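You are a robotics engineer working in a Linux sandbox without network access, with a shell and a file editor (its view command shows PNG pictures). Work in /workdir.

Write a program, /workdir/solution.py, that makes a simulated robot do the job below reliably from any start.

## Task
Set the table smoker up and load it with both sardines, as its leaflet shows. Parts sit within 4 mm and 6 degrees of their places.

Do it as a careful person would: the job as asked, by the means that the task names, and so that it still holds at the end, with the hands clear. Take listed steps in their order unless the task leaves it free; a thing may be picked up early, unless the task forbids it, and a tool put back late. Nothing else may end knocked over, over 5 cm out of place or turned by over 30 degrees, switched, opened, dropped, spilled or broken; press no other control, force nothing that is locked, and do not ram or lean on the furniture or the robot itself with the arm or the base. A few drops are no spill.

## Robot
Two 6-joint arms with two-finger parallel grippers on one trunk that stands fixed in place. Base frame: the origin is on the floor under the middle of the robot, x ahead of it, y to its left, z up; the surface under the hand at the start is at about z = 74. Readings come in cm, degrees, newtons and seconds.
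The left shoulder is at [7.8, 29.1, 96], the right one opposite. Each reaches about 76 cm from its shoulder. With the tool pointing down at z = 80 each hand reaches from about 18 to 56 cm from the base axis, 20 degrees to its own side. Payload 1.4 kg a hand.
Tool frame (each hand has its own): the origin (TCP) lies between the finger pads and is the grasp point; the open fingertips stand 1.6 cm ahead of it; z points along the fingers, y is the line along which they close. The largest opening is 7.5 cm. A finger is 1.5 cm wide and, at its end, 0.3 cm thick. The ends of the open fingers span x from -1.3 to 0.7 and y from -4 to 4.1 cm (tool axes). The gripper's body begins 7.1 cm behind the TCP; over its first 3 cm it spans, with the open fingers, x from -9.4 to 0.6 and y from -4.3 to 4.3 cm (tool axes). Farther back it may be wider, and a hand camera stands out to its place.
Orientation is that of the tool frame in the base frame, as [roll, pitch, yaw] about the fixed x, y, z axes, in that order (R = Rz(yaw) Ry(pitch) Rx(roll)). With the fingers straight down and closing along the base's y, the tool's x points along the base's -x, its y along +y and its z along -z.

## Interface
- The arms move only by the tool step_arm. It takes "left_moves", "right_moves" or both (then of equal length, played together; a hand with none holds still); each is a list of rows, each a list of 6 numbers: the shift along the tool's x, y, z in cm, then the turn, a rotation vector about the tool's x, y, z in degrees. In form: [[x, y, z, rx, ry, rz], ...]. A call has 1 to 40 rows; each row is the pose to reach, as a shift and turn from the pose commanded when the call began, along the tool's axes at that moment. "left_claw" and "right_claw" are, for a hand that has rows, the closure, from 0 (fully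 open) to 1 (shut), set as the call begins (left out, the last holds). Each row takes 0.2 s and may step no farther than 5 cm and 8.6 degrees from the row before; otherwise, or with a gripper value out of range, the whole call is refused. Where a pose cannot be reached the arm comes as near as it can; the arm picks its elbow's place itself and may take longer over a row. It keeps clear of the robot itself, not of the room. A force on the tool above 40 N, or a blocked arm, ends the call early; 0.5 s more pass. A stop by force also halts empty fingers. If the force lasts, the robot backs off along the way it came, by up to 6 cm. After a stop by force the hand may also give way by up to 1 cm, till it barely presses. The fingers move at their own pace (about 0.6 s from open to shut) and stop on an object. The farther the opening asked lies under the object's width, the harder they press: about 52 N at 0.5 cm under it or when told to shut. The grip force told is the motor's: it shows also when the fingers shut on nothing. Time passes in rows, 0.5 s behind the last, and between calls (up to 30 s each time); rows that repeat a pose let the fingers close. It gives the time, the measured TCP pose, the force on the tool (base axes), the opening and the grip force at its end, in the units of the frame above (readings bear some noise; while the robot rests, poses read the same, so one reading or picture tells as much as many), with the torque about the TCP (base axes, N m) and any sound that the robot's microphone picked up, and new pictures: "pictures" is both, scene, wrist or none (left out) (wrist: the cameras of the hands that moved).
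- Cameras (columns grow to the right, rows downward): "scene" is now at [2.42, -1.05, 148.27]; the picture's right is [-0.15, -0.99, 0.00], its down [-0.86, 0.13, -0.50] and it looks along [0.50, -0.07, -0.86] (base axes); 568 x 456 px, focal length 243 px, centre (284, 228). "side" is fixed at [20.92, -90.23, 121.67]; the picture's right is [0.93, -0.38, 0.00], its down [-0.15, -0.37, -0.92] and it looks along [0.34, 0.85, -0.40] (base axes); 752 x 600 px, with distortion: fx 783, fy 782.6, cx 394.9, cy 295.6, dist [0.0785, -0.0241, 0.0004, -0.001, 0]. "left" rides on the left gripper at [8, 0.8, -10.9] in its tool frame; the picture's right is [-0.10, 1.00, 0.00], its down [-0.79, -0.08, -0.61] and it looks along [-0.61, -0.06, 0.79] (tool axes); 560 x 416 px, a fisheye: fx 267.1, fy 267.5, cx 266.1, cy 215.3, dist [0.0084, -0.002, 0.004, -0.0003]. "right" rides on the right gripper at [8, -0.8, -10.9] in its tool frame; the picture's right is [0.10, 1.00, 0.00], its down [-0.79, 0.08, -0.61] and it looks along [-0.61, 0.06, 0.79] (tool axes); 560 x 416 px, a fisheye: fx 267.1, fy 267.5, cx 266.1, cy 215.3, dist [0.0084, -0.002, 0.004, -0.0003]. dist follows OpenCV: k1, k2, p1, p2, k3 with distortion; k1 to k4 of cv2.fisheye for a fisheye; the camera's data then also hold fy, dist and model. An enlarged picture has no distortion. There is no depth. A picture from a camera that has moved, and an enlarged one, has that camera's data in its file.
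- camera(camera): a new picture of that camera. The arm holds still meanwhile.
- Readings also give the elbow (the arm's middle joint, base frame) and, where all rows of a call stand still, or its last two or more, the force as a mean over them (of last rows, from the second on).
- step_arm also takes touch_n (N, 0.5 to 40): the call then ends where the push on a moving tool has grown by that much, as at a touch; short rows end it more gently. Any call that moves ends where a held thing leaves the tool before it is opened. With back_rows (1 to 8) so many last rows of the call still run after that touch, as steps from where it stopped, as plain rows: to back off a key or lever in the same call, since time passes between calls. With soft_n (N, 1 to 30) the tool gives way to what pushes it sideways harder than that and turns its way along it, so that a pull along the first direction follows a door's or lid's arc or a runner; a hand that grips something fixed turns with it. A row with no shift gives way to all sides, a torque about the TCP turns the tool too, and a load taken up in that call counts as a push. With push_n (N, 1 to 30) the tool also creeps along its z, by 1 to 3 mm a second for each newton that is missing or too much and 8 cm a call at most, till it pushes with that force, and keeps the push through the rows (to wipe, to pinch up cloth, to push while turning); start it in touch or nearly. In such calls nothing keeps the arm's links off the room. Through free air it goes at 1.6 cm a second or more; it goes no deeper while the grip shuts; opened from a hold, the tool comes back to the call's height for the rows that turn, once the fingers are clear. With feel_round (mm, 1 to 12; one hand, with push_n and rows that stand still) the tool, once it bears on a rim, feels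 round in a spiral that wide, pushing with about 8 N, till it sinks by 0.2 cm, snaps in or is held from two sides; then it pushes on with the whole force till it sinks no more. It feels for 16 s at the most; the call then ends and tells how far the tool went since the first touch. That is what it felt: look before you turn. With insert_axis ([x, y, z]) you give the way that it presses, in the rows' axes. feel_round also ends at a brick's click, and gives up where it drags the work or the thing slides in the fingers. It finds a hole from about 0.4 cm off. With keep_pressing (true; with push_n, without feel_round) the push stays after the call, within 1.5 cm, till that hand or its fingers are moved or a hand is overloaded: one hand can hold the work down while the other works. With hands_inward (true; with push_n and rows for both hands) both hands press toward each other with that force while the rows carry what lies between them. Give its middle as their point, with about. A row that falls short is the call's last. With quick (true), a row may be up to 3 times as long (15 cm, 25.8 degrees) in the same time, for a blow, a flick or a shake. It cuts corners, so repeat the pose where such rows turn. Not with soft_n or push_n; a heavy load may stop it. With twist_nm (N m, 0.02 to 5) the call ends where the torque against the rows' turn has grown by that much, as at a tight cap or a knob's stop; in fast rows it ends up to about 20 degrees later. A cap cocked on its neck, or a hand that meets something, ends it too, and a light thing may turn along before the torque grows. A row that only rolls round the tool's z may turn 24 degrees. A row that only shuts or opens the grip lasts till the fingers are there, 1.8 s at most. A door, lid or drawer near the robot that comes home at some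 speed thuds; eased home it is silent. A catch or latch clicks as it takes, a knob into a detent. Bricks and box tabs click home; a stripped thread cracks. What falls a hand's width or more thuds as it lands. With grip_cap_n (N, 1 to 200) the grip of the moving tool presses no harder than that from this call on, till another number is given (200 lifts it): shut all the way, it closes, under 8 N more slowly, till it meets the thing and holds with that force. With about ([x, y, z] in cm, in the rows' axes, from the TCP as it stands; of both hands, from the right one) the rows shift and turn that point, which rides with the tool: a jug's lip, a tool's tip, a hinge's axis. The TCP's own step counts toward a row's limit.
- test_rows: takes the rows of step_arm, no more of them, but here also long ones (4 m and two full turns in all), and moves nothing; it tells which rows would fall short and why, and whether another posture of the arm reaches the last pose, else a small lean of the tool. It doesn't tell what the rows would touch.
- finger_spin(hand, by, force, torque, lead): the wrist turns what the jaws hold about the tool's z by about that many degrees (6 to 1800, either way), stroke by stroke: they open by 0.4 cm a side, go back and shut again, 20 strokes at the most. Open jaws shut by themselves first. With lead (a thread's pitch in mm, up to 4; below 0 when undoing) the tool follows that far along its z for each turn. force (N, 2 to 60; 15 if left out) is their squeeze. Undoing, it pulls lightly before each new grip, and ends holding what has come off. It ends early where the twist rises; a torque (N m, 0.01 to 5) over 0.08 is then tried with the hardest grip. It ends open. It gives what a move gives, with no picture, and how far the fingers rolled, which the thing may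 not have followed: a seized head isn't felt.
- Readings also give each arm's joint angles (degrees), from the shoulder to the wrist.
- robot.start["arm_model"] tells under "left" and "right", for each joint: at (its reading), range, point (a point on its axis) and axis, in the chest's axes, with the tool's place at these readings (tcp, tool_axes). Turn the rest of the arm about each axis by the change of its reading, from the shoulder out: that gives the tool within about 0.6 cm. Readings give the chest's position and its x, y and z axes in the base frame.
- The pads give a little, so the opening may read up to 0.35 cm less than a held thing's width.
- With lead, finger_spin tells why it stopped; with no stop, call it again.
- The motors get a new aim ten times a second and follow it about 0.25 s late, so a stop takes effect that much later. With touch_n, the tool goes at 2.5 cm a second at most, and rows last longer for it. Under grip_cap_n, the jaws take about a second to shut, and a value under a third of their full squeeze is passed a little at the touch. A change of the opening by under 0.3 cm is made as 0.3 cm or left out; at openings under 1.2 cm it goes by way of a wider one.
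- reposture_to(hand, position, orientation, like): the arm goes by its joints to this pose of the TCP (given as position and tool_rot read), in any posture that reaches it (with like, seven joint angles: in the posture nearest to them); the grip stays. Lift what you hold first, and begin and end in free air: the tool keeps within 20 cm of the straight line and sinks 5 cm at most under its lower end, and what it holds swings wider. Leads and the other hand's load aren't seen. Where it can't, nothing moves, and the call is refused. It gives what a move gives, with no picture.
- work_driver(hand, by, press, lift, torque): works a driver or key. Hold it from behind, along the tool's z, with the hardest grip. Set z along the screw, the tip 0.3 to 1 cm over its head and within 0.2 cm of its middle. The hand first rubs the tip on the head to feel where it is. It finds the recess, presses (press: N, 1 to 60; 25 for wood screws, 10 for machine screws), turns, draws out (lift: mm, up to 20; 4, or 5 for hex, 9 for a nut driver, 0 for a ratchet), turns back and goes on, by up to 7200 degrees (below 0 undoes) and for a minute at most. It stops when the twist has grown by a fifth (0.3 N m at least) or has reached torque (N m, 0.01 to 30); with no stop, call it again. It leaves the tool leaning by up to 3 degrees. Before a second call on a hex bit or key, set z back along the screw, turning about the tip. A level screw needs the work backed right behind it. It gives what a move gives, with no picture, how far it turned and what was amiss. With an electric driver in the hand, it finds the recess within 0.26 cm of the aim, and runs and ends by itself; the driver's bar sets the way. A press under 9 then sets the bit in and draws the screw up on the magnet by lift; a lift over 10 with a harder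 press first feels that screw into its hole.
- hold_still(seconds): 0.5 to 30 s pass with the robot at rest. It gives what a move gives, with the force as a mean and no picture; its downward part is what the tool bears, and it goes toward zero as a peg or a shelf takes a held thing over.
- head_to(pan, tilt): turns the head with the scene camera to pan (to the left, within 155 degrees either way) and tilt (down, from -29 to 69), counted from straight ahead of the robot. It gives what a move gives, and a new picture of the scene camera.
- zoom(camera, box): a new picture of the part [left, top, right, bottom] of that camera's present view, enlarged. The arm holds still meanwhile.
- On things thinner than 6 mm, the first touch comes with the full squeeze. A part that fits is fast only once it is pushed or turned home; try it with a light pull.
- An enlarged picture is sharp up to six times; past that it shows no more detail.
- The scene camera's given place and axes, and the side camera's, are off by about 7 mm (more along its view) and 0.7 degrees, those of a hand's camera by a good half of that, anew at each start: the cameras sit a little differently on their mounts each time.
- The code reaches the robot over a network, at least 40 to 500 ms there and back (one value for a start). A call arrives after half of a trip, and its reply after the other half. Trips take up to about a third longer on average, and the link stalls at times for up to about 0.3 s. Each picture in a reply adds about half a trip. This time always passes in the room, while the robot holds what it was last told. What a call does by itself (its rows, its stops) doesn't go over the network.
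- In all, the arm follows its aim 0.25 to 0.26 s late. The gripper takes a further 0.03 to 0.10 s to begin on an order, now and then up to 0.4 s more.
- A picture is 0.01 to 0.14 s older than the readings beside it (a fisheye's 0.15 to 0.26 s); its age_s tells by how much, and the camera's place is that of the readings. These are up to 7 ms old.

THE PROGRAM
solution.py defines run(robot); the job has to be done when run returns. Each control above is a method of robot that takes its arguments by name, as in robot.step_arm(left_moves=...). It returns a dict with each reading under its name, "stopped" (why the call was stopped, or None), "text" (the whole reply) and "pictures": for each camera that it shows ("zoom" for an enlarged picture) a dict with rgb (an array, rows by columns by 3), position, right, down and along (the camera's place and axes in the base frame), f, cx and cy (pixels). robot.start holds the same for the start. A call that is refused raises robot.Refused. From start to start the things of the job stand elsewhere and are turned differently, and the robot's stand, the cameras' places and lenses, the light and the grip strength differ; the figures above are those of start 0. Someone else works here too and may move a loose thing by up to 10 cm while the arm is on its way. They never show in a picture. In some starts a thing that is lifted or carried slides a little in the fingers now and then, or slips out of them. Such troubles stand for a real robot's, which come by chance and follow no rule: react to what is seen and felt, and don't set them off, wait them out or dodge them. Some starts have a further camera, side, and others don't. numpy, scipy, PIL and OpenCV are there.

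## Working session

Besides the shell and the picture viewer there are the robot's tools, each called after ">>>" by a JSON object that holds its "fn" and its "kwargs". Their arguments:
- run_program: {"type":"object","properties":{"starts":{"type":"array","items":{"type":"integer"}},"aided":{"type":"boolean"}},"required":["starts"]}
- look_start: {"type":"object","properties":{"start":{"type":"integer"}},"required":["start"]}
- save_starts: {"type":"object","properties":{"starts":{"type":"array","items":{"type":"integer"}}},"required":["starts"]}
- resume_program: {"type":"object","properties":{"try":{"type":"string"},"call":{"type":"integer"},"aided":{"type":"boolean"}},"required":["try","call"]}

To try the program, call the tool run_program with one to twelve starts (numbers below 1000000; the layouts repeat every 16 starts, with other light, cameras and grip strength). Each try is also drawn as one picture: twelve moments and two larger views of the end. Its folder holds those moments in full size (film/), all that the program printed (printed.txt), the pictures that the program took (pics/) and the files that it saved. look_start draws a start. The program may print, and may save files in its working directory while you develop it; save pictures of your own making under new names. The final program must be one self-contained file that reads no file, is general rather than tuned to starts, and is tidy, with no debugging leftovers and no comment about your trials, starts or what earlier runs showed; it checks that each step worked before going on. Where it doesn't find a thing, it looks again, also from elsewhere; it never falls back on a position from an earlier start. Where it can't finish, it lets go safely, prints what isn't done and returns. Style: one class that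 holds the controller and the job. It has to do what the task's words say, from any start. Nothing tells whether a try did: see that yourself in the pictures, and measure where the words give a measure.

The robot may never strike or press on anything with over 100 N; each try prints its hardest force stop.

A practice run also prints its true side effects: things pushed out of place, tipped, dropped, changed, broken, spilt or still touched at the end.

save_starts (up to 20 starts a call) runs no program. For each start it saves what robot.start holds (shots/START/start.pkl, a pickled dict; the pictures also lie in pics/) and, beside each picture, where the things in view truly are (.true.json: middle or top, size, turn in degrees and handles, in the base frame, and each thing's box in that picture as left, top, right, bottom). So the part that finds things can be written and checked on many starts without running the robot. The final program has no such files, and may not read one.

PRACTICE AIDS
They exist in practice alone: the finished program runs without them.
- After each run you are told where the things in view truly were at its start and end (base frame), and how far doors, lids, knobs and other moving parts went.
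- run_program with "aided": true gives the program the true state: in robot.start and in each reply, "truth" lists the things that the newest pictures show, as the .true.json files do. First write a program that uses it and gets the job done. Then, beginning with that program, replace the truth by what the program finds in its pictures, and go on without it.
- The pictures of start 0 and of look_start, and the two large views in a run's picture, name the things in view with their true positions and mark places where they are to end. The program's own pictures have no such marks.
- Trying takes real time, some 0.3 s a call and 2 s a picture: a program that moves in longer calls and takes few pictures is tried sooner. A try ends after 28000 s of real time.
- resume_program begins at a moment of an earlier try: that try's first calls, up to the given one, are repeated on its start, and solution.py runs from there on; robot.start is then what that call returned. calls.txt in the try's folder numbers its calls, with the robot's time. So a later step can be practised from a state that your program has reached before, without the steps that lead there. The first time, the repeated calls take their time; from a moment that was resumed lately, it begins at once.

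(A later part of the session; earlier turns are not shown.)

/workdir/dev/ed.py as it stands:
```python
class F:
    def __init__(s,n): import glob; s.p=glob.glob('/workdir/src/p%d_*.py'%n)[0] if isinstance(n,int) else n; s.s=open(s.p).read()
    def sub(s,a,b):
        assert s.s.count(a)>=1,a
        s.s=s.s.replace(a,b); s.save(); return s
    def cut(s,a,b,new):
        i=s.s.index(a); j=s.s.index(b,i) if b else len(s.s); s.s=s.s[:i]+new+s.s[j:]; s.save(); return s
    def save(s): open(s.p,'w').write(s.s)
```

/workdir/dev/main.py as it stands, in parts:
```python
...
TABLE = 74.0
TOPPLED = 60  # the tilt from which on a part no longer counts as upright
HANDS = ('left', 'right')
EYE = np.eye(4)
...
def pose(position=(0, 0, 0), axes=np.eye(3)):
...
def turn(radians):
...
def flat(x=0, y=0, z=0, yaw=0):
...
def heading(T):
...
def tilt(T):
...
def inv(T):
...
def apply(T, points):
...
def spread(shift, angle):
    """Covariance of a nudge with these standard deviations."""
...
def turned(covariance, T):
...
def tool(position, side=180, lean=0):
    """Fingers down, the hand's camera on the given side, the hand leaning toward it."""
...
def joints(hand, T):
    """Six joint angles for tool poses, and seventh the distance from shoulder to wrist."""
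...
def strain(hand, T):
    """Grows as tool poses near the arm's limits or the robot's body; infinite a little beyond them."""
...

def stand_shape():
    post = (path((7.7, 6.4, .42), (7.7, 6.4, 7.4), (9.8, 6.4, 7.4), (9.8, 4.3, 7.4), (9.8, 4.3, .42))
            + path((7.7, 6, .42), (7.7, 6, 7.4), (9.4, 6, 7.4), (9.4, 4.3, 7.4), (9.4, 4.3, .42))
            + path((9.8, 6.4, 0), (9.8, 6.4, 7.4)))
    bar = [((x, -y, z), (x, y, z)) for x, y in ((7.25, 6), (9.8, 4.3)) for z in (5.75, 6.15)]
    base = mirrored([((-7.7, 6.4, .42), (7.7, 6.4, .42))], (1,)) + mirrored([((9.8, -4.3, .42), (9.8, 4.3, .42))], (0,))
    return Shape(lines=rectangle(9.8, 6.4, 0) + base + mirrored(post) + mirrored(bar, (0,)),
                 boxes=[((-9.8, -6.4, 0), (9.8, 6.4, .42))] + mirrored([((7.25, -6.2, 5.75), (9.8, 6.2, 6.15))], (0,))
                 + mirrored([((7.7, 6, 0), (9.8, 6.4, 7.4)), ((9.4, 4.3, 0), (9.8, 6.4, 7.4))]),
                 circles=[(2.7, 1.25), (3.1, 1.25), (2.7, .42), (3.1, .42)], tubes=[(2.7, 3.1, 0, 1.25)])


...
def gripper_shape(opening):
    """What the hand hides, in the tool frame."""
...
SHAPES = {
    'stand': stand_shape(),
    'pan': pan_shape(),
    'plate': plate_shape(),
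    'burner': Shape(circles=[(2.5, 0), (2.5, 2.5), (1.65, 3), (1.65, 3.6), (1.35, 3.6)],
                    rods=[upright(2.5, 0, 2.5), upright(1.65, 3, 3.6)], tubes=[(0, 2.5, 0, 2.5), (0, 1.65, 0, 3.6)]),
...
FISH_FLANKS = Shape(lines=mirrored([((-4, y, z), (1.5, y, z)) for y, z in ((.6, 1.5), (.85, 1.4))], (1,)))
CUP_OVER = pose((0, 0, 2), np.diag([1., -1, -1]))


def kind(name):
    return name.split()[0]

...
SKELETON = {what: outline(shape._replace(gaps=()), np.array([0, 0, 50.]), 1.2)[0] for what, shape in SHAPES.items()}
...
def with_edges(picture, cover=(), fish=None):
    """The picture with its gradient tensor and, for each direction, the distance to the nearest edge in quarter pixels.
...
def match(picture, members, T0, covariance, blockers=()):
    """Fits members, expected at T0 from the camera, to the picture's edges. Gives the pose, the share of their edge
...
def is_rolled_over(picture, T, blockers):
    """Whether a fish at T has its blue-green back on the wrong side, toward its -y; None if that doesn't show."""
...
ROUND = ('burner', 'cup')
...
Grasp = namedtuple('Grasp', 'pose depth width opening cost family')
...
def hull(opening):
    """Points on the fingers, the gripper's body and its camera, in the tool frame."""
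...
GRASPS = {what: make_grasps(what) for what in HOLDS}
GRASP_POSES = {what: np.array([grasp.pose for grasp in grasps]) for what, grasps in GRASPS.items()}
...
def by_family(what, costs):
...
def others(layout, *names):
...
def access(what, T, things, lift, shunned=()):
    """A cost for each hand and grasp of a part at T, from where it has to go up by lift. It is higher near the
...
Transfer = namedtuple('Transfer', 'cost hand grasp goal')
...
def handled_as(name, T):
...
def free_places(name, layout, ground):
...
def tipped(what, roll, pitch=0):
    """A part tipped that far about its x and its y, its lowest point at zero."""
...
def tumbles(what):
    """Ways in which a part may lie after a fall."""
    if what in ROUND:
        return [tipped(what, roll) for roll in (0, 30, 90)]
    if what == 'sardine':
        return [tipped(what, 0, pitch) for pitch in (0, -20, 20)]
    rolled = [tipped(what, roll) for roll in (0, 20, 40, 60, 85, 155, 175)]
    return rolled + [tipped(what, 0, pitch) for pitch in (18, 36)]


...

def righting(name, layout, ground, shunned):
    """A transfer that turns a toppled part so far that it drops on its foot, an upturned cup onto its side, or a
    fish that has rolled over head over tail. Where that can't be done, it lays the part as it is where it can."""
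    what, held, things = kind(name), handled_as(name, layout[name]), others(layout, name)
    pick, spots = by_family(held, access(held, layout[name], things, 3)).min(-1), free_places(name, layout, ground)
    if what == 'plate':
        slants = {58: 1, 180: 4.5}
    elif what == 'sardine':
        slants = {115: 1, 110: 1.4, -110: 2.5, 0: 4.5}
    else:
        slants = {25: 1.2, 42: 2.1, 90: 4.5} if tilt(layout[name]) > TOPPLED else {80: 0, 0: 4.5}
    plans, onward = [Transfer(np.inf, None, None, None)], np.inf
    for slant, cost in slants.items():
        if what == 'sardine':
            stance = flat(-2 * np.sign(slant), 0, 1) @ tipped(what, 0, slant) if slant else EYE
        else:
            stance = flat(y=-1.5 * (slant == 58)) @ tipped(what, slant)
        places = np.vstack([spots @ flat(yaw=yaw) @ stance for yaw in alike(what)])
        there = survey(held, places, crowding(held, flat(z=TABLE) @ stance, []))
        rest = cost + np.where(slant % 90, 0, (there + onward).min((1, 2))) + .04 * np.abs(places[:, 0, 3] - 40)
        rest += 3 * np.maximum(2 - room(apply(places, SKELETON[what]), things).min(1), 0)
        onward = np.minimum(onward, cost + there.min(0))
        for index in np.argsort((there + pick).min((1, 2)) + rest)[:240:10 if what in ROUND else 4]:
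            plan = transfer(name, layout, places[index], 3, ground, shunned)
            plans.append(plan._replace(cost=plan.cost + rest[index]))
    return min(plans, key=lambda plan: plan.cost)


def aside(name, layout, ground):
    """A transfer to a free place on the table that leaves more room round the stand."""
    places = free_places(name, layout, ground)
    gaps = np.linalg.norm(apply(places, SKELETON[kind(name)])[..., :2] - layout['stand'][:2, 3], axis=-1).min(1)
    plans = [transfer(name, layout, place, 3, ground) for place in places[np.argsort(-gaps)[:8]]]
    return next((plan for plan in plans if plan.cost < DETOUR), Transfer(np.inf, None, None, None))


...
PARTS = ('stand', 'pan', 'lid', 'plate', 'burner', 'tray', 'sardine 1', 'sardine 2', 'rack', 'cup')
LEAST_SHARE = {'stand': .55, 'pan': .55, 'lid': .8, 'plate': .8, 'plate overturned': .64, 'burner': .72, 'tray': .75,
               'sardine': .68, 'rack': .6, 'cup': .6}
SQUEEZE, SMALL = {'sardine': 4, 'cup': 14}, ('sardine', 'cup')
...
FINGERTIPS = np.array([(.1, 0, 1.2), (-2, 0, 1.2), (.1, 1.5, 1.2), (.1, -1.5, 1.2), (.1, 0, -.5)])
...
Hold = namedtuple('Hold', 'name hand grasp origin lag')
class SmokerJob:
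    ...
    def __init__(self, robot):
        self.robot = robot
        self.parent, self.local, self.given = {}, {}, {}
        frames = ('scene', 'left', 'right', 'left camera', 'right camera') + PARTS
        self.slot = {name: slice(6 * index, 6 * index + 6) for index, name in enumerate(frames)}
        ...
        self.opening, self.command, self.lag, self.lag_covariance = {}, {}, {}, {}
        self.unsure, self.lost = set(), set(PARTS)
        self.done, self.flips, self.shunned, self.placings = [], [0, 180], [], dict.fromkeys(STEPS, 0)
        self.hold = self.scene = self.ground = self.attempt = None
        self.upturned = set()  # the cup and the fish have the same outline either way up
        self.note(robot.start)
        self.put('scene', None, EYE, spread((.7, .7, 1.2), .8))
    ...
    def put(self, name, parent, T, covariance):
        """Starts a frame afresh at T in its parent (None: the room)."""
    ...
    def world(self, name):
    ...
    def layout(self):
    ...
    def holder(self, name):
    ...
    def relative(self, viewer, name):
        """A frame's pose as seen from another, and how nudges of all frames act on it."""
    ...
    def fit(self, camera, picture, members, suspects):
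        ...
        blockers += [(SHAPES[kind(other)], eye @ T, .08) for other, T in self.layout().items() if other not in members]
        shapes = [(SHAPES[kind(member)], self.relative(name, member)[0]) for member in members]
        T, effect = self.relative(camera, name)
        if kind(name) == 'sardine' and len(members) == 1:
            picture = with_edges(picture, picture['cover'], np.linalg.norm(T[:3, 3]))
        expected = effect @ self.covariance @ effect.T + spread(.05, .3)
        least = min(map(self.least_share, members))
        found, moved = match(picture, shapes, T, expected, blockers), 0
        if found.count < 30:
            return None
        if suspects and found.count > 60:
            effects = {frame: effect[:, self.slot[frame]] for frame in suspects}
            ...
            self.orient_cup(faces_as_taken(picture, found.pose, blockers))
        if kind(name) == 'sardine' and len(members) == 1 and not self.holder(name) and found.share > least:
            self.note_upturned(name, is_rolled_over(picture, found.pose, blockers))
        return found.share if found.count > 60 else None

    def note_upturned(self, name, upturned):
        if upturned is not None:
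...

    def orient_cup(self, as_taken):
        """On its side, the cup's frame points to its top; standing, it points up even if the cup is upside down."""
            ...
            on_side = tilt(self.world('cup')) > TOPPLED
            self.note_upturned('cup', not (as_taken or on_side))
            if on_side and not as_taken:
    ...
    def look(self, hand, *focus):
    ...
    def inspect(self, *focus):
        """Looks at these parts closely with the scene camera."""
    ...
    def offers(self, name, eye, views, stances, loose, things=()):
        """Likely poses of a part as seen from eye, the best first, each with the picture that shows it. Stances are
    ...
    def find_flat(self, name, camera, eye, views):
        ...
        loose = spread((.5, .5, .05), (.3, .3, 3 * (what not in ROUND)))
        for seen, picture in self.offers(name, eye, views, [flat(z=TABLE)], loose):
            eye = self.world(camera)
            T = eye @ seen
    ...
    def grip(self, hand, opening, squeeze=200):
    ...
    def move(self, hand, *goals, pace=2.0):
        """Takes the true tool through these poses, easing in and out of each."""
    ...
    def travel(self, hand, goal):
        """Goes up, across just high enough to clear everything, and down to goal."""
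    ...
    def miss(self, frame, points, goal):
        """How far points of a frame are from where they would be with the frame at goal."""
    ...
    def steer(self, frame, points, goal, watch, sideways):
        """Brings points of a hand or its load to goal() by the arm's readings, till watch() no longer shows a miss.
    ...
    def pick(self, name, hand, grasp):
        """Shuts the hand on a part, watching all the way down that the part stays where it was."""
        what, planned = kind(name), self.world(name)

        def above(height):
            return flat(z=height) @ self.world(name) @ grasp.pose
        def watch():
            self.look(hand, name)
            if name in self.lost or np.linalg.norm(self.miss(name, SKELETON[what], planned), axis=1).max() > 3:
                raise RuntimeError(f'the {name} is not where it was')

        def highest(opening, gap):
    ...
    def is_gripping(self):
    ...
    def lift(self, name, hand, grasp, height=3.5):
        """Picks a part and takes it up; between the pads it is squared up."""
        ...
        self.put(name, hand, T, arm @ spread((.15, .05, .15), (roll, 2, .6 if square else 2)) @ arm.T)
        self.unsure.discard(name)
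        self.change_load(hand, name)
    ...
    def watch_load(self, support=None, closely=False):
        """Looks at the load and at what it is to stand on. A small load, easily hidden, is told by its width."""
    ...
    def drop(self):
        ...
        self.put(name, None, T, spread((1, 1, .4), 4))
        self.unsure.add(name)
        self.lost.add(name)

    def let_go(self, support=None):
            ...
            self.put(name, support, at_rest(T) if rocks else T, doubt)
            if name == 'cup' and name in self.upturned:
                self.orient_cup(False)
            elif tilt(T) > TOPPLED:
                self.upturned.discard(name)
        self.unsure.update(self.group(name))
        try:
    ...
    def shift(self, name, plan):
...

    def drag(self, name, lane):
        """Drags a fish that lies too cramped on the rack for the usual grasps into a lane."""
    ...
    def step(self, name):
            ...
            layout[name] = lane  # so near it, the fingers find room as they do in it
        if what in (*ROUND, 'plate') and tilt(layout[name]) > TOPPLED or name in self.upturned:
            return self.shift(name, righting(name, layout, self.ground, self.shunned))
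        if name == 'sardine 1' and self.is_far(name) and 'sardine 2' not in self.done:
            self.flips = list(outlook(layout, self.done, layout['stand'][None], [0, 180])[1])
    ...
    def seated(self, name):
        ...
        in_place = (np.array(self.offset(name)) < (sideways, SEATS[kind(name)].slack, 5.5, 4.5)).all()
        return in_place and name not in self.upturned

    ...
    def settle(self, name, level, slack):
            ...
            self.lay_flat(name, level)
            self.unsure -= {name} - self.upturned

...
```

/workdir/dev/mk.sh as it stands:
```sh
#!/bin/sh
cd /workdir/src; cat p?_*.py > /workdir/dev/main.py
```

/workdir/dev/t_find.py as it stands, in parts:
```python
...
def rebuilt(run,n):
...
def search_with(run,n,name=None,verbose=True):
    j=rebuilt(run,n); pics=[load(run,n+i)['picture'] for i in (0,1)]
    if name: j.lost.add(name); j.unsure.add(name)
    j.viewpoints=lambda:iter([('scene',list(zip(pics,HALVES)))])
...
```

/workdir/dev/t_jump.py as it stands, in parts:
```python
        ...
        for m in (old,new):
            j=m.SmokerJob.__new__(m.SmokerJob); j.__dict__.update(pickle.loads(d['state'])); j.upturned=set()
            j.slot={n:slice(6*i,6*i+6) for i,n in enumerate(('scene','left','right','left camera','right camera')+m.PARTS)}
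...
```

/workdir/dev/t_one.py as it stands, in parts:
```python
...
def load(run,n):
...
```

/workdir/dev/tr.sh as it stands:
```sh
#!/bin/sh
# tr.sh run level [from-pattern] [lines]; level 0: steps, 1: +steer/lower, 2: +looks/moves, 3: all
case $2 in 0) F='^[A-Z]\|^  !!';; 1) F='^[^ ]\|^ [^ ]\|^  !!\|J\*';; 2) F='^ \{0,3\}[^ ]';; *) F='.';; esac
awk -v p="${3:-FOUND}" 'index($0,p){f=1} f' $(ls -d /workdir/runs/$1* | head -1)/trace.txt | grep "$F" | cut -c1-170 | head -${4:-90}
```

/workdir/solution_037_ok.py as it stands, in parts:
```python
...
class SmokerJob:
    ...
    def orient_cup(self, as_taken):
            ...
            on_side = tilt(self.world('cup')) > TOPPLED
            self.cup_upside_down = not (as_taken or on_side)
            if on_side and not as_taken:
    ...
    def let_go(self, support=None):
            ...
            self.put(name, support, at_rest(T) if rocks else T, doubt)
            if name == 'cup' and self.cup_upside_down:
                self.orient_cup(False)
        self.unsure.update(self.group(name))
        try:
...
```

View /workdir/v/c.png

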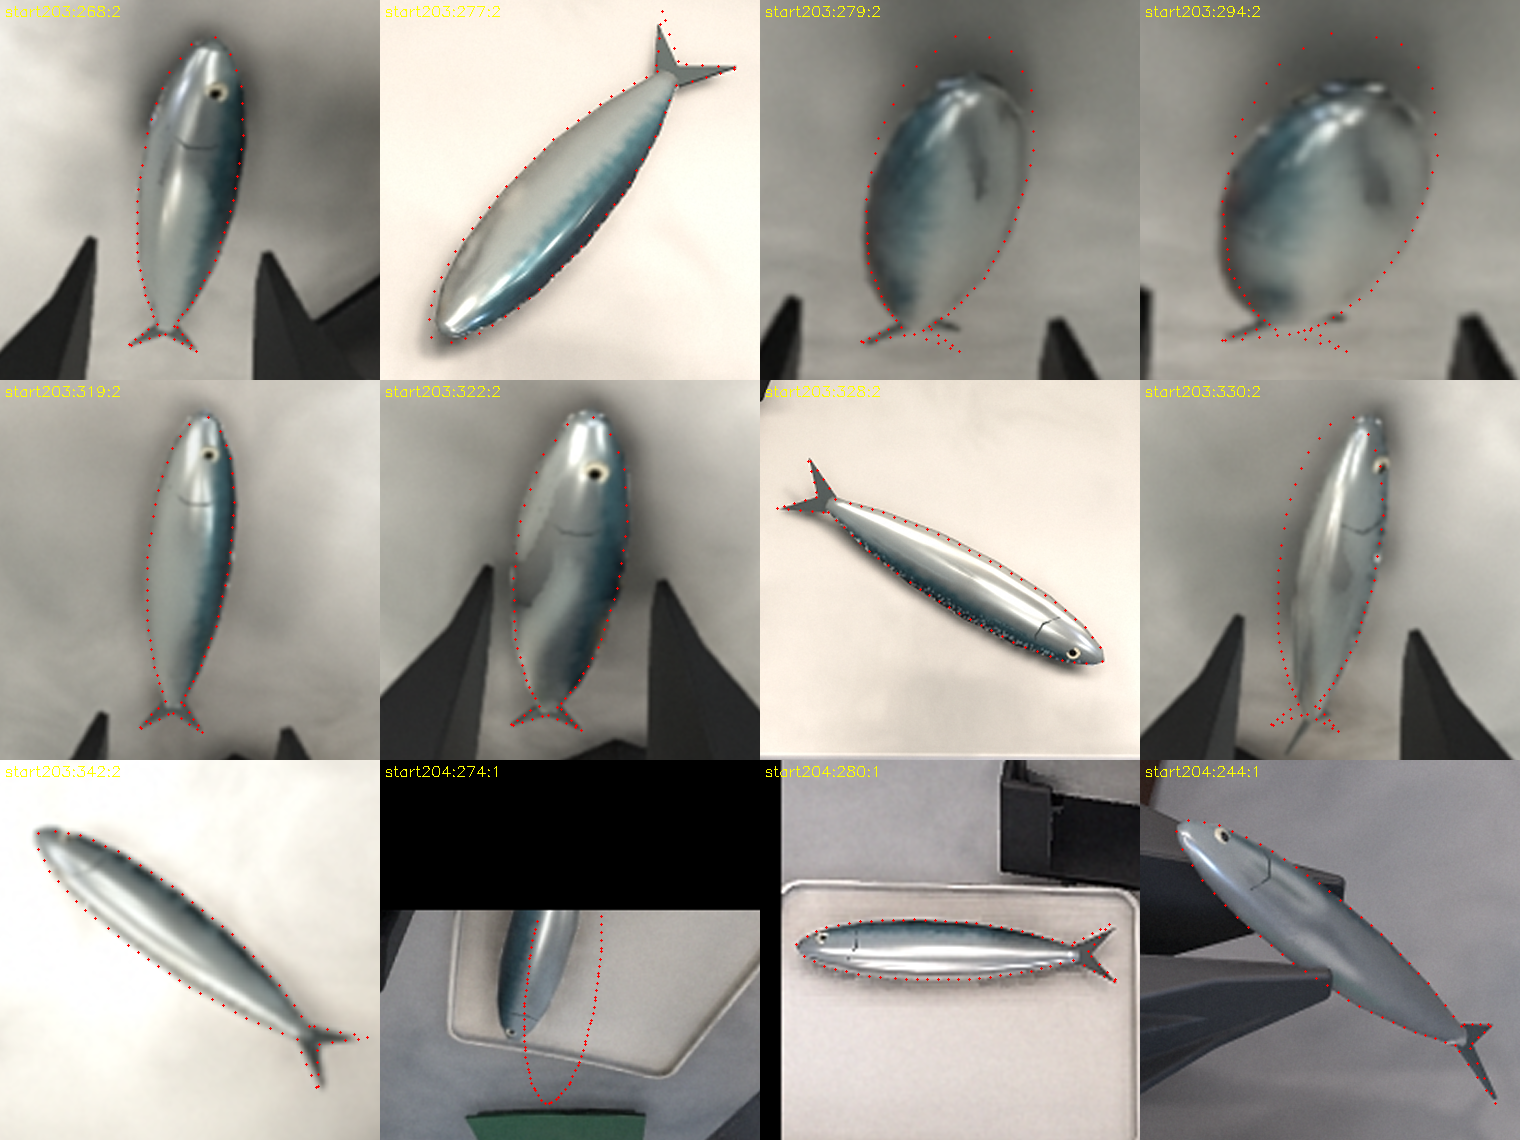

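```bash
cd /workdir/dev; sh tr.sh 043_start204 3 "left hand was stopped" 60 | grep -v "drive\|      ->\|  move\|^   #[0-9]* s  *$\|s  \[" | cut -c1-130 | head -24; cat > t_rest.py <<'EOF'
from t_one import *
from main import *
for run,n,name in (('043_start203',277,'sardine 2'),('043_start203',279,'sardine 2'),('043_start203',294,'sardine 2'),('043_start203',300,'sardine 2'),('039_start137',198,'sardine 1'),('039_start137',207,'sardine 1'),('039_start137',219,'sardine 1'),('039_start137',240,'sardine 1'),('043_start203',328,'sardine 2'),('043_start203',330,'sardine 2'),('043_start203',342,'sardine 2'),('043_start203',268,'sardine 2'),('043_start203',320,'sardine 2')):
    j,d,p=load(run,n); E=j.world(d['camera']); T=E@d['after'][name]; C=apply(T,[0,0,.8]); out=[]
    pic=with_edges(p,(),np.linalg.norm(d['after'][name][:3,3]))
    bl=[(gripper_shape(d['opening'][h]),d['after'][h],.15) for h in HANDS]
    for roll in (-49,-30,-13,0,13,30,49):
      for pitch in (-4,0,4):
        T0=flat(*C,heading(T))@pose(axes=turn(np.radians([0,pitch,0]))@turn(np.radians([roll,0,0])))@flat(z=-.8)
        r=match(pic,[(SHAPES['sardine'],EYE)],inv(E)@T0,turned(spread((.4,.4,.3),(1,1,2)),inv(E)),bl)
        W=E@r.pose; e=Rotation.from_matrix(W[:3,:3]).as_euler('xyz',degrees=True)
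        out.append((r.score,r.share,roll,pitch,e[0],e[1],apply(W,[0,0,.8])[2]))
    out.sort(reverse=True); print(run[-3:],n,d['camera'][0],' | '.join('%.2f %.2f (%d %d) r%.0f p%.1f z%.1f'%o for o in out[:3]),' flat %.2f'%[o[1] for o in out if o[2:4]==(0,0)][0])
EOF
OMP_NUM_THREADS=1 python3 t_rest.py
```

```text
TROUBLE the left hand was stopped: stopped in row 18 (left hand): the held thing left the tool; th
 relax left
  grip left 3.3 -> 3.3 0.1
   #268 l sar1*4 [-1.46 -1.11 -1.61][2.1 0.5 -0.1] 
   #269 s sar1 26  
   #271 s sar1*24 [.00 .00 .00][0.0 0.0 0.0] 
   #273 s sar1*96 [.09 -.36 -.18][-4.0 2.1 -1.8] 
FOUND sar[38 2]-83 missing 
PICK sardine 1 right lean 25 [-1.9 0.0 1.9] side -82 t=1310
  grip right 3.3 -> 3.3 0.2
   #274 r  [-.25 .25 -.12][1.6 0.9 -0.7] 
   #275 r  [-.01 -.09 -.05][-0.0 -0.0 0.0] 
   #276 r  [.05 -.12 .00][-0.3 -0.0 0.3] 
   #277 r  [-.02 .06 -.03][0.1 -0.0 -0.2] 
 steer right 1 [.06 .04] side 0.08 z[-.11 -.09]
 lower right 0.1 3 [.10 .10] side 0.16 z[-.30 -.25] F [-1 -2 2]
   #278 r sar1*11 [.04 -.06 .01][-0.4 0.2 -0.1] 
TROUBLE the sardine 1 is not where it was
   #281 s sar1*96 [.01 .01 .03][0.2 0.1 0.1] 
PICK sardine 1 right lean 20 [-1.0 0.0 1.9] side -83 t=1359
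  grip right 3.3 -> 3.3 0.1
   #283 r sar1*6 [-.11 -.09 .23][0.0 -0.5 -0.3] 
TROUBLE the sardine 1 is not where it was
   #286 s sar1*96 [.00 .00 .01][0.1 0.0 0.0] 
203 277 s 0.69 0.84 (0 4) r-0 p4.0 z75.0 | 0.66 0.87 (-13 4) r-12 p3.8 z75.2 | 0.64 0.83 (0 0) r-0 p2.0 z74.7  flat 0.83
203 279 r 0.67 0.79 (-13 4) r-13 p4.7 z75.0 | 0.65 0.75 (0 4) r-0 p4.7 z74.8 | 0.62 0.77 (0 0) r-0 p3.6 z74.8  flat 0.77
203 294 r 0.59 0.74 (-13 4) r-13 p4.0 z75.0 | 0.57 0.77 (-13 0) r-13 p3.2 z74.9 | 0.56 0.68 (0 4) r-0 p4.3 z74.9  flat 0.50
203 300 r 0.69 0.78 (-13 4) r-13 p4.3 z74.8 | 0.66 0.77 (0 4) r-0 p3.7 z74.6 | 0.59 0.75 (-13 0) r-13 p1.9 z74.1  flat 0.63
137 198 s 0.70 0.90 (-13 0) r-15 p0.8 z74.6 | 0.69 0.89 (-13 4) r-15 p3.5 z75.0 | 0.66 0.89 (-13 -4) r-15 p-3.2 z74.5  flat 0.42
137 207 l 0.71 0.86 (-13 4) r-13 p3.9 z75.2 | 0.69 0.76 (0 4) r-0 p4.1 z75.4 | 0.65 0.82 (-13 0) r-13 p1.1 z75.1  flat 0.75
137 219 r 0.89 0.95 (-13 0) r-13 p1.5 z75.2 | 0.87 0.95 (-13 4) r-13 p2.8 z75.0 | 0.85 0.95 (-13 -4) r-13 p0.1 z75.4  flat 0.90
137 240 s 0.68 0.84 (-13 4) r-13 p3.2 z85.4 | 0.67 0.84 (-13 0) r-13 p1.7 z85.7 | 0.65 0.78 (-13 -4) r-14 p-3.7 z85.3  flat 0.69
203 328 s 0.76 0.90 (-30 0) r-30 p0.1 z75.2 | 0.76 0.90 (-30 4) r-30 p3.7 z75.2 | 0.75 0.89 (-30 -4) r-30 p-3.1 z75.4  flat 0.66
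203 330 r 0.69 0.80 (-49 4) r-49 p2.2 z75.6 | 0.66 0.77 (-49 0) r-49 p0.1 z75.4 | 0.60 0.74 (-30 -4) r-31 p-4.4 z74.5  flat 0.46
203 342 r 0.81 0.89 (0 0) r0 p0.0 z75.1 | 0.81 0.89 (0 -4) r0 p-3.5 z75.2 | 0.81 0.88 (0 4) r0 p3.7 z75.0  flat 0.89
203 268 r 0.75 0.87 (0 0) r0 p0.8 z75.1 | 0.75 0.91 (0 4) r-0 p2.5 z75.1 | 0.69 0.86 (0 -4) r0 p-0.3 z74.9  flat 0.87
203 320 r 0.60 0.73 (0 -4) r0 p-2.9 z74.4 | 0.57 0.72 (0 0) r0 p-0.4 z74.6 | 0.57 0.72 (13 -4) r13 p-3.4 z74.5  flat 0.72
```

```bash
cd /workdir; rm -rf src_bak14; cp -r src src_bak14; cd dev; cat > _e.py <<'EOF'
from ed import F
F(2).sub('''CUP_OVER = pose((0, 0, 2), np.diag([1., -1, -1]))
''','''CUP_OVER = pose((0, 0, 2), np.diag([1., -1, -1]))
# A fish's frame stays flat on its bed. In it the fish may rest in these ways: rolled, pitched, its middle that high.
FISH_RESTS = {'flat': rolled(0), 'over': rolled(-13, 4, .7), 'belly up': rolled(-49, 0, 1.1),
              'back up': rolled(49, 0, 1.1)}
''').sub('''def stand_shape():''','''def rolled(roll, pitch=0, height=.8):
    return pose((0, 0, height), turn(np.radians([roll, pitch, 0]))) @ flat(z=-.8)


def stand_shape():''')
f=F(4)
f.cut('def righting(','    plans, onward = ','''def righting(name, layout, ground, shunned, roll=0):
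    """A transfer that turns a toppled part so far that it drops on its foot, an upturned cup onto its side, or a fish
    on its edge by roll. Where that can't be done, it lays the part as it is where it can."""
    what, held, things = kind(name), handled_as(name, layout[name]), others(layout, name)
    pick, spots = by_family(held, access(held, layout[name], things, 3)).min(-1), free_places(name, layout, ground)
    if what == 'plate':
        slants = {58: 1, 180: 4.5}
    elif what == 'sardine':
        slants = {roll: 1}
    else:
        slants = {25: 1.2, 42: 2.1, 90: 4.5} if tilt(layout[name]) > TOPPLED else {80: 0, 0: 4.5}
''')
f.cut("        if what == 'sardine':\n            stance","        places = np.vstack([spots",'''        stance = rolled(roll, 0, 1.6) if roll else flat(y=-1.5 * (slant == 58)) @ tipped(what, slant)
''')
f.sub('''def aside(name''','''def handover(name, layout, shunned):
    """How to turn a fish over in the air: the hand and grasp that take it, where they hold it out, and the grasp with
    which the other hand takes it from its far side."""
    pick, poses = access('sardine', layout[name], others(layout, name), 3, shunned), GRASP_POSES['sardine']
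    shifts = np.array([flat(3.7 if T[0, 3] - .9 * T[2, 0] < -1.3 else -3.7) for T in poses])
    seconds = [Grasp(T, 1.3, 2.5, 5.5, 0, 0) for T in poses[np.abs(poses[:, 2, 0]) < .4]]
    plans = [(np.inf, None, None, None, None)]
    return plans


def aside(name''')
f.cut('def handover(','def aside(name','''def handover(name, layout, shunned):
    """How to turn a fish over in the air: a transfer that holds it out, and the grasp with which the other hand then
    takes it from its far side, a finger's width farther along."""
    pick, plans = access('sardine', layout[name], others(layout, name), 3, shunned), []
    for h, index in zip(*np.nonzero(np.isfinite(pick))):
        grasp = GRASPS['sardine'][index]
        x = apply(grasp.pose, [.1, 0, .95])[0]
        along = x + 3.7 if x < -1 else x - 3.7
        seconds = np.array([tool((along, 0, .85), side, lean) @ flat(-.1, 0, -.95)
                            for side in (0, 180) for lean in (10, 20)])
        places = np.array([flat(ahead, 0, 104) @ pose(axes=turn(np.radians([0, pitch, 0]))) @ rolled(180 * h - 90)
                           for ahead in (34, 38, 42) for pitch in range(0, 360, 15)])
        costs = strain(HANDS[1 - h], places[:, None] @ FISH_RESTS['over'] @ rolled(180) @ seconds)
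        costs += (pick[h, index] + strain(HANDS[h], places @ grasp.pose) + .5 * abs(along + 1.2))[:, None]
        place, second = np.unravel_index(costs.argmin(), costs.shape)
        plans.append((Transfer(costs.min(), HANDS[h], grasp, places[place]),
                      grasp._replace(pose=seconds[second], width=2.5)))
    return min(plans, key=lambda plan: plan[0].cost, default=(Transfer(np.inf, None, None, None), None))


''')
f=F(5)
f.sub("""        self.upturned = set()  # the cup and the fish have the same outline either way up
""","""        self.cup_upside_down, self.rest = False, dict.fromkeys(PARTS, 'flat')
""")
f.sub("""        if kind(name) == 'sardine' and len(members) == 1 and not self.holder(name) and found.share > least:
            self.note_upturned(name, is_rolled_over(picture, found.pose, blockers))
""","")
f.cut("    def note_upturned(","    def orient_cup(",'''    def judge_rest(self, name, picture, T, covariance, blockers):
        """Notes how a fish at about T rests: on an edge by its outline, on which side by the colour of its back."""
        fits = {rest: match(picture, [(SHAPES['sardine'], M)], T, covariance, blockers)
                for rest, M in FISH_RESTS.items()}
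        best = max(fits, key=lambda rest: fits[rest].score + .1 * (rest == self.rest[name]))
        if fits[best].share > LEAST_SHARE['sardine'] and fits[best].count > 100:
            is_over = is_rolled_over(picture, fits[best].pose @ FISH_RESTS[best], blockers)
            if is_over or best != 'over':
                self.rest[name] = 'over' if is_over else best
            elif is_over is not None:
                self.rest[name] = 'flat'

''')
f.sub("self.note_upturned('cup', not (as_taken or on_side))","self.cup_upside_down = not (as_taken or on_side)")
f.sub("""if name == 'cup' and name in self.upturned:
                self.orient_cup(False)
            elif tilt(T) > TOPPLED:
                self.upturned.discard(name)
""","""if name == 'cup' and self.cup_upside_down:
                self.orient_cup(False)
""")
f.sub("""        shapes = [(SHAPES[kind(member)], self.relative(name, member)[0]) for member in members]
        T, effect = self.relative(camera, name)
        if kind(name) == 'sardine' and len(members) == 1:
            picture = with_edges(picture, picture['cover'], np.linalg.norm(T[:3, 3]))
        expected = effect @ self.covariance @ effect.T + spread(.05, .3)
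""","""        T, effect = self.relative(camera, name)
        expected = effect @ self.covariance @ effect.T + spread(.05, .3)
        if kind(name) == 'sardine' and len(members) == 1:
            picture = with_edges(picture, picture['cover'], np.linalg.norm(T[:3, 3]))
            if suspects and name in self.fallen and not self.holder(name):
                self.judge_rest(name, picture, T, expected + spread(.25, 1), blockers)
        shapes = [(SHAPES[kind(member)], self.relative(name, member)[0] @ FISH_RESTS[self.rest[member]])
                  for member in members]
""")
f.sub("self.unsure, self.lost = set(), set(PARTS)","self.unsure, self.fallen, self.lost = set(), set(), set(PARTS)")
f.sub("""        self.unsure.add(name)
        self.lost.add(name)
""","""        for names in (self.unsure, self.fallen, self.lost):
            names.add(name)
""")
f.sub("""        for seen, picture in self.offers(name, eye, views, [flat(z=TABLE)], loose):
""","""        rests = FISH_RESTS.values() if what == 'sardine' and name in self.fallen else [EYE]
        for seen, picture in self.offers(name, eye, views, [flat(z=TABLE) @ rest for rest in rests], loose):
""")
f.sub("""        what, planned = kind(name), self.world(name)

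        def above""","""        what, planned, rest = kind(name), self.world(name), self.rest[name]

        def above""")
f.sub("""            if name in self.lost or np.linalg.norm(self.miss(name, SKELETON[what], planned), axis=1).max() > 3:
                raise RuntimeError(f'the {name} is not where it was')
""","""            moved = np.linalg.norm(self.miss(name, SKELETON[what], planned), axis=1).max() > 3
            if name in self.lost or moved or self.rest[name] != rest:
                raise RuntimeError(f'the {name} does not lie as it did')
""")
f.sub("""        if what in (*ROUND, 'plate') and tilt(layout[name]) > TOPPLED or name in self.upturned:
            return self.shift(name, righting(name, layout, self.ground, self.shunned))
""","""        if self.rest[name] == 'over':
            return self.turn_over(name, *handover(name, layout, self.shunned))
        if self.rest[name] != 'flat':
            plan = righting(name, layout, self.ground, self.shunned, 32 if self.rest[name] == 'belly up' else -32)
            return self.shift(name, plan._replace(grasp=plan.grasp and plan.grasp._replace(width=2.3)))
        if what in (*ROUND, 'plate') and tilt(layout[name]) > TOPPLED or name == 'cup' and self.cup_upside_down:
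            return self.shift(name, righting(name, layout, self.ground, self.shunned))
""")
f.sub("return in_place and name not in self.upturned","return in_place and self.rest[name] == 'flat' and not (name == 'cup' and self.cup_upside_down)")
f.sub("self.unsure -= {name} - self.upturned","self.unsure.discard(name)")
f.sub('''    def drag(self, name, lane):''','''    def turn_over(self, name, plan, grasp):
        """Holds out a fish that lies on its other side, and takes it with the other hand from the far side."""
        if plan.cost == np.inf:
            raise RuntimeError(f'no hand can turn the {name} over')
        giver, taker = plan.hand, HANDS[plan.hand == 'left']

        def short_of(distance):
            return self.world(name) @ FISH_RESTS['over'] @ rolled(180) @ grasp.pose @ flat(z=-distance)

        def watch():
            self.inspect(name)
            if self.look(taker, name).get(name, 0) < .75 or not self.is_gripping():
                raise RuntimeError(f'the {taker} hand does not see the {name}')

        self.lift(name, giver, plan.grasp)
        self.travel(giver, plan.goal @ inv(self.local[name]))
        self.watch_load(closely=True)
        self.grip(taker, 5)
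        self.travel(taker, short_of(9))
        try:
            for distance in (5, 2.5):
                watch()
                self.move(taker, short_of(distance), pace=1)
            for distance in (2.2, 0):
                watch()
                self.steer(taker, FINGERTIPS, lambda: short_of(distance), watch, .2)
            self.grip(taker, 0, SQUEEZE['sardine'])
            if not grasp.width - .7 < self.opening[taker] < grasp.width + .4:
                raise RuntimeError(f'the fingers shut to {self.opening[taker]} cm on the {name}')
            T = self.relative(taker, name)[0] @ FISH_RESTS['over'] @ rolled(180)
            self.put(name, taker, T, spread(.15, 3))
            self.hold, self.rest[name] = Hold(name, taker, grasp, self.hold.origin, self.lag[taker].copy()), 'flat'
        finally:
            free = giver if self.holder(name) == taker else taker
            self.grip(free, 5)
            self.move(free, self.world(free) @ flat(z=-8), pace=1)
        self.watch_load(closely=True)

    def drag(self, name, lane):''')
F(4).sub("""        return [tipped(what, 0, pitch) for pitch in (0, -20, 20)]
""","""        return [tipped(what, 0, pitch) for pitch in (0, -20, 20)]
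""")
EOF
python3 _e.py && sh mk.sh; awk 'length>120' main.py; grep -n "upturned\b" main.py
sed -i "s/j.upturned=set()/j.cup_upside_down=False; j.fallen=set(); j.rest=dict.fromkeys(PARTS,'flat')/" t_find.py t_jump.py;  sed -i "s/j.upturned=set()/j.cup_upside_down=False; j.fallen=set(); j.rest=dict.fromkeys(M.PARTS,'flat')/" t_one.py
cat > t_roll.py <<'EOF'
from t_find import *
for run,n,name in (('039_start137',206,'sardine 1'),('039_start137',241,'sardine 1'),('043_start203',278,'sardine 2'),('043_start204',234,'sardine 1')):
    j=rebuilt(run,n); L=j.layout(); t=time.time(); p,g2=handover(name,L,[]); g=p.grasp; o=HANDS[p.hand=='left']
    B=p.goal@FISH_RESTS['over']@rolled(180)@g2.pose
    print('%.1fs cost %.2f'%(time.time()-t,p.cost),p.hand,g.pose[:3,3],g2.pose[:3,3],p.goal[:3,3],'axis',p.goal[:3,0],'\n qA',joints(p.hand,p.goal@g.pose),'qB',joints(o,B),joints(o,B@flat(z=-9)),'gap %.2f'%distance(gripper_shape(2.6),apply(inv(p.goal@g.pose)@B,hull(2.5)),True).min())
j=rebuilt('043_start203',329); L=j.layout(); t=time.time(); p=righting('sardine 2',L,j.ground,[],32); print(time.time()-t,p.cost,p.hand,p.goal)
EOF
OMP_NUM_THREADS=1 python3 t_roll.py; sed -i 's/    if name: j.lost.add(name); j.unsure.add(name)/    if name: j.lost.add(name); j.unsure.add(name); j.fallen.add(name)/' t_find.py; OMP_NUM_THREADS=1 python3 t_find.py 043_start204 269 "sardine 1"
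```

```text
902:    """A transfer that turns a toppled part so far that it drops on its foot, an upturned cup onto its side, or a fish
0.3s cost 1.55 left [-0.3  0.   1.9] [-4.   0.   1.8] [ 38.   -0.8 104.8] axis [1. 0. 0.] 
 qA [-20.4  12.5 133.6 -56.  -54.6 -90.   25.9] qB [ 23.8  -1.6 131.2 -19.5  50.1  71.6  26.8] [  8.6 -13.6 133.7  -0.1  64.   59.8  25.8] gap 1.06
0.1s cost 1.71 right [0.1 0.  1.9] [-3.7  0.   1.8] [ 38.    0.8 103.2] axis [-1.  0. -0.] 
 qA [ 22.5  10.9 140.8 -61.7  42.5  90.   23. ] qB [-19.4  13.9 117.8 -21.1 -52.4 -69.4  31.8] [ -7.    3.  123.2  -7.3 -63.7 -59.6  29.8] gap 0.84
0.3s cost 1.67 right [-0.  -0.   1.8] [-3.7  0.   1.8] [ 34.    0.8 103.2] axis [-1.  0. -0.] 
 qA [ 30.1  -0.3 153.6 -63.3  54.9 -90.   17.7] qB [-21.6   6.4 127.1 -23.9 -50.3 -70.6  28.4] [ -7.9  -5.7 131.9  -8.2 -62.9 -60.6  26.5] gap 1.56
  confirm sardine 1 [65.3 18.7 74. ] -94 tilt 0 True
043_start204 sardine 1 at [65.4 18.7 75.7] heading -87 tilt 0 9 s
Traceback (most recent call last):
  File "/workdir/dev/t_roll.py", line 4, in <module>
    B=p.goal@FISH_RESTS['over']@rolled(180)@g2.pose
      ~~~~~~^~~~~~~~~~~~~~~~~~~
ValueError: matmul: Input operand 0 does not have enough dimensions (has 0, gufunc core with signature (n?,k),(k,m?)->(n?,m?) requires 1)
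```

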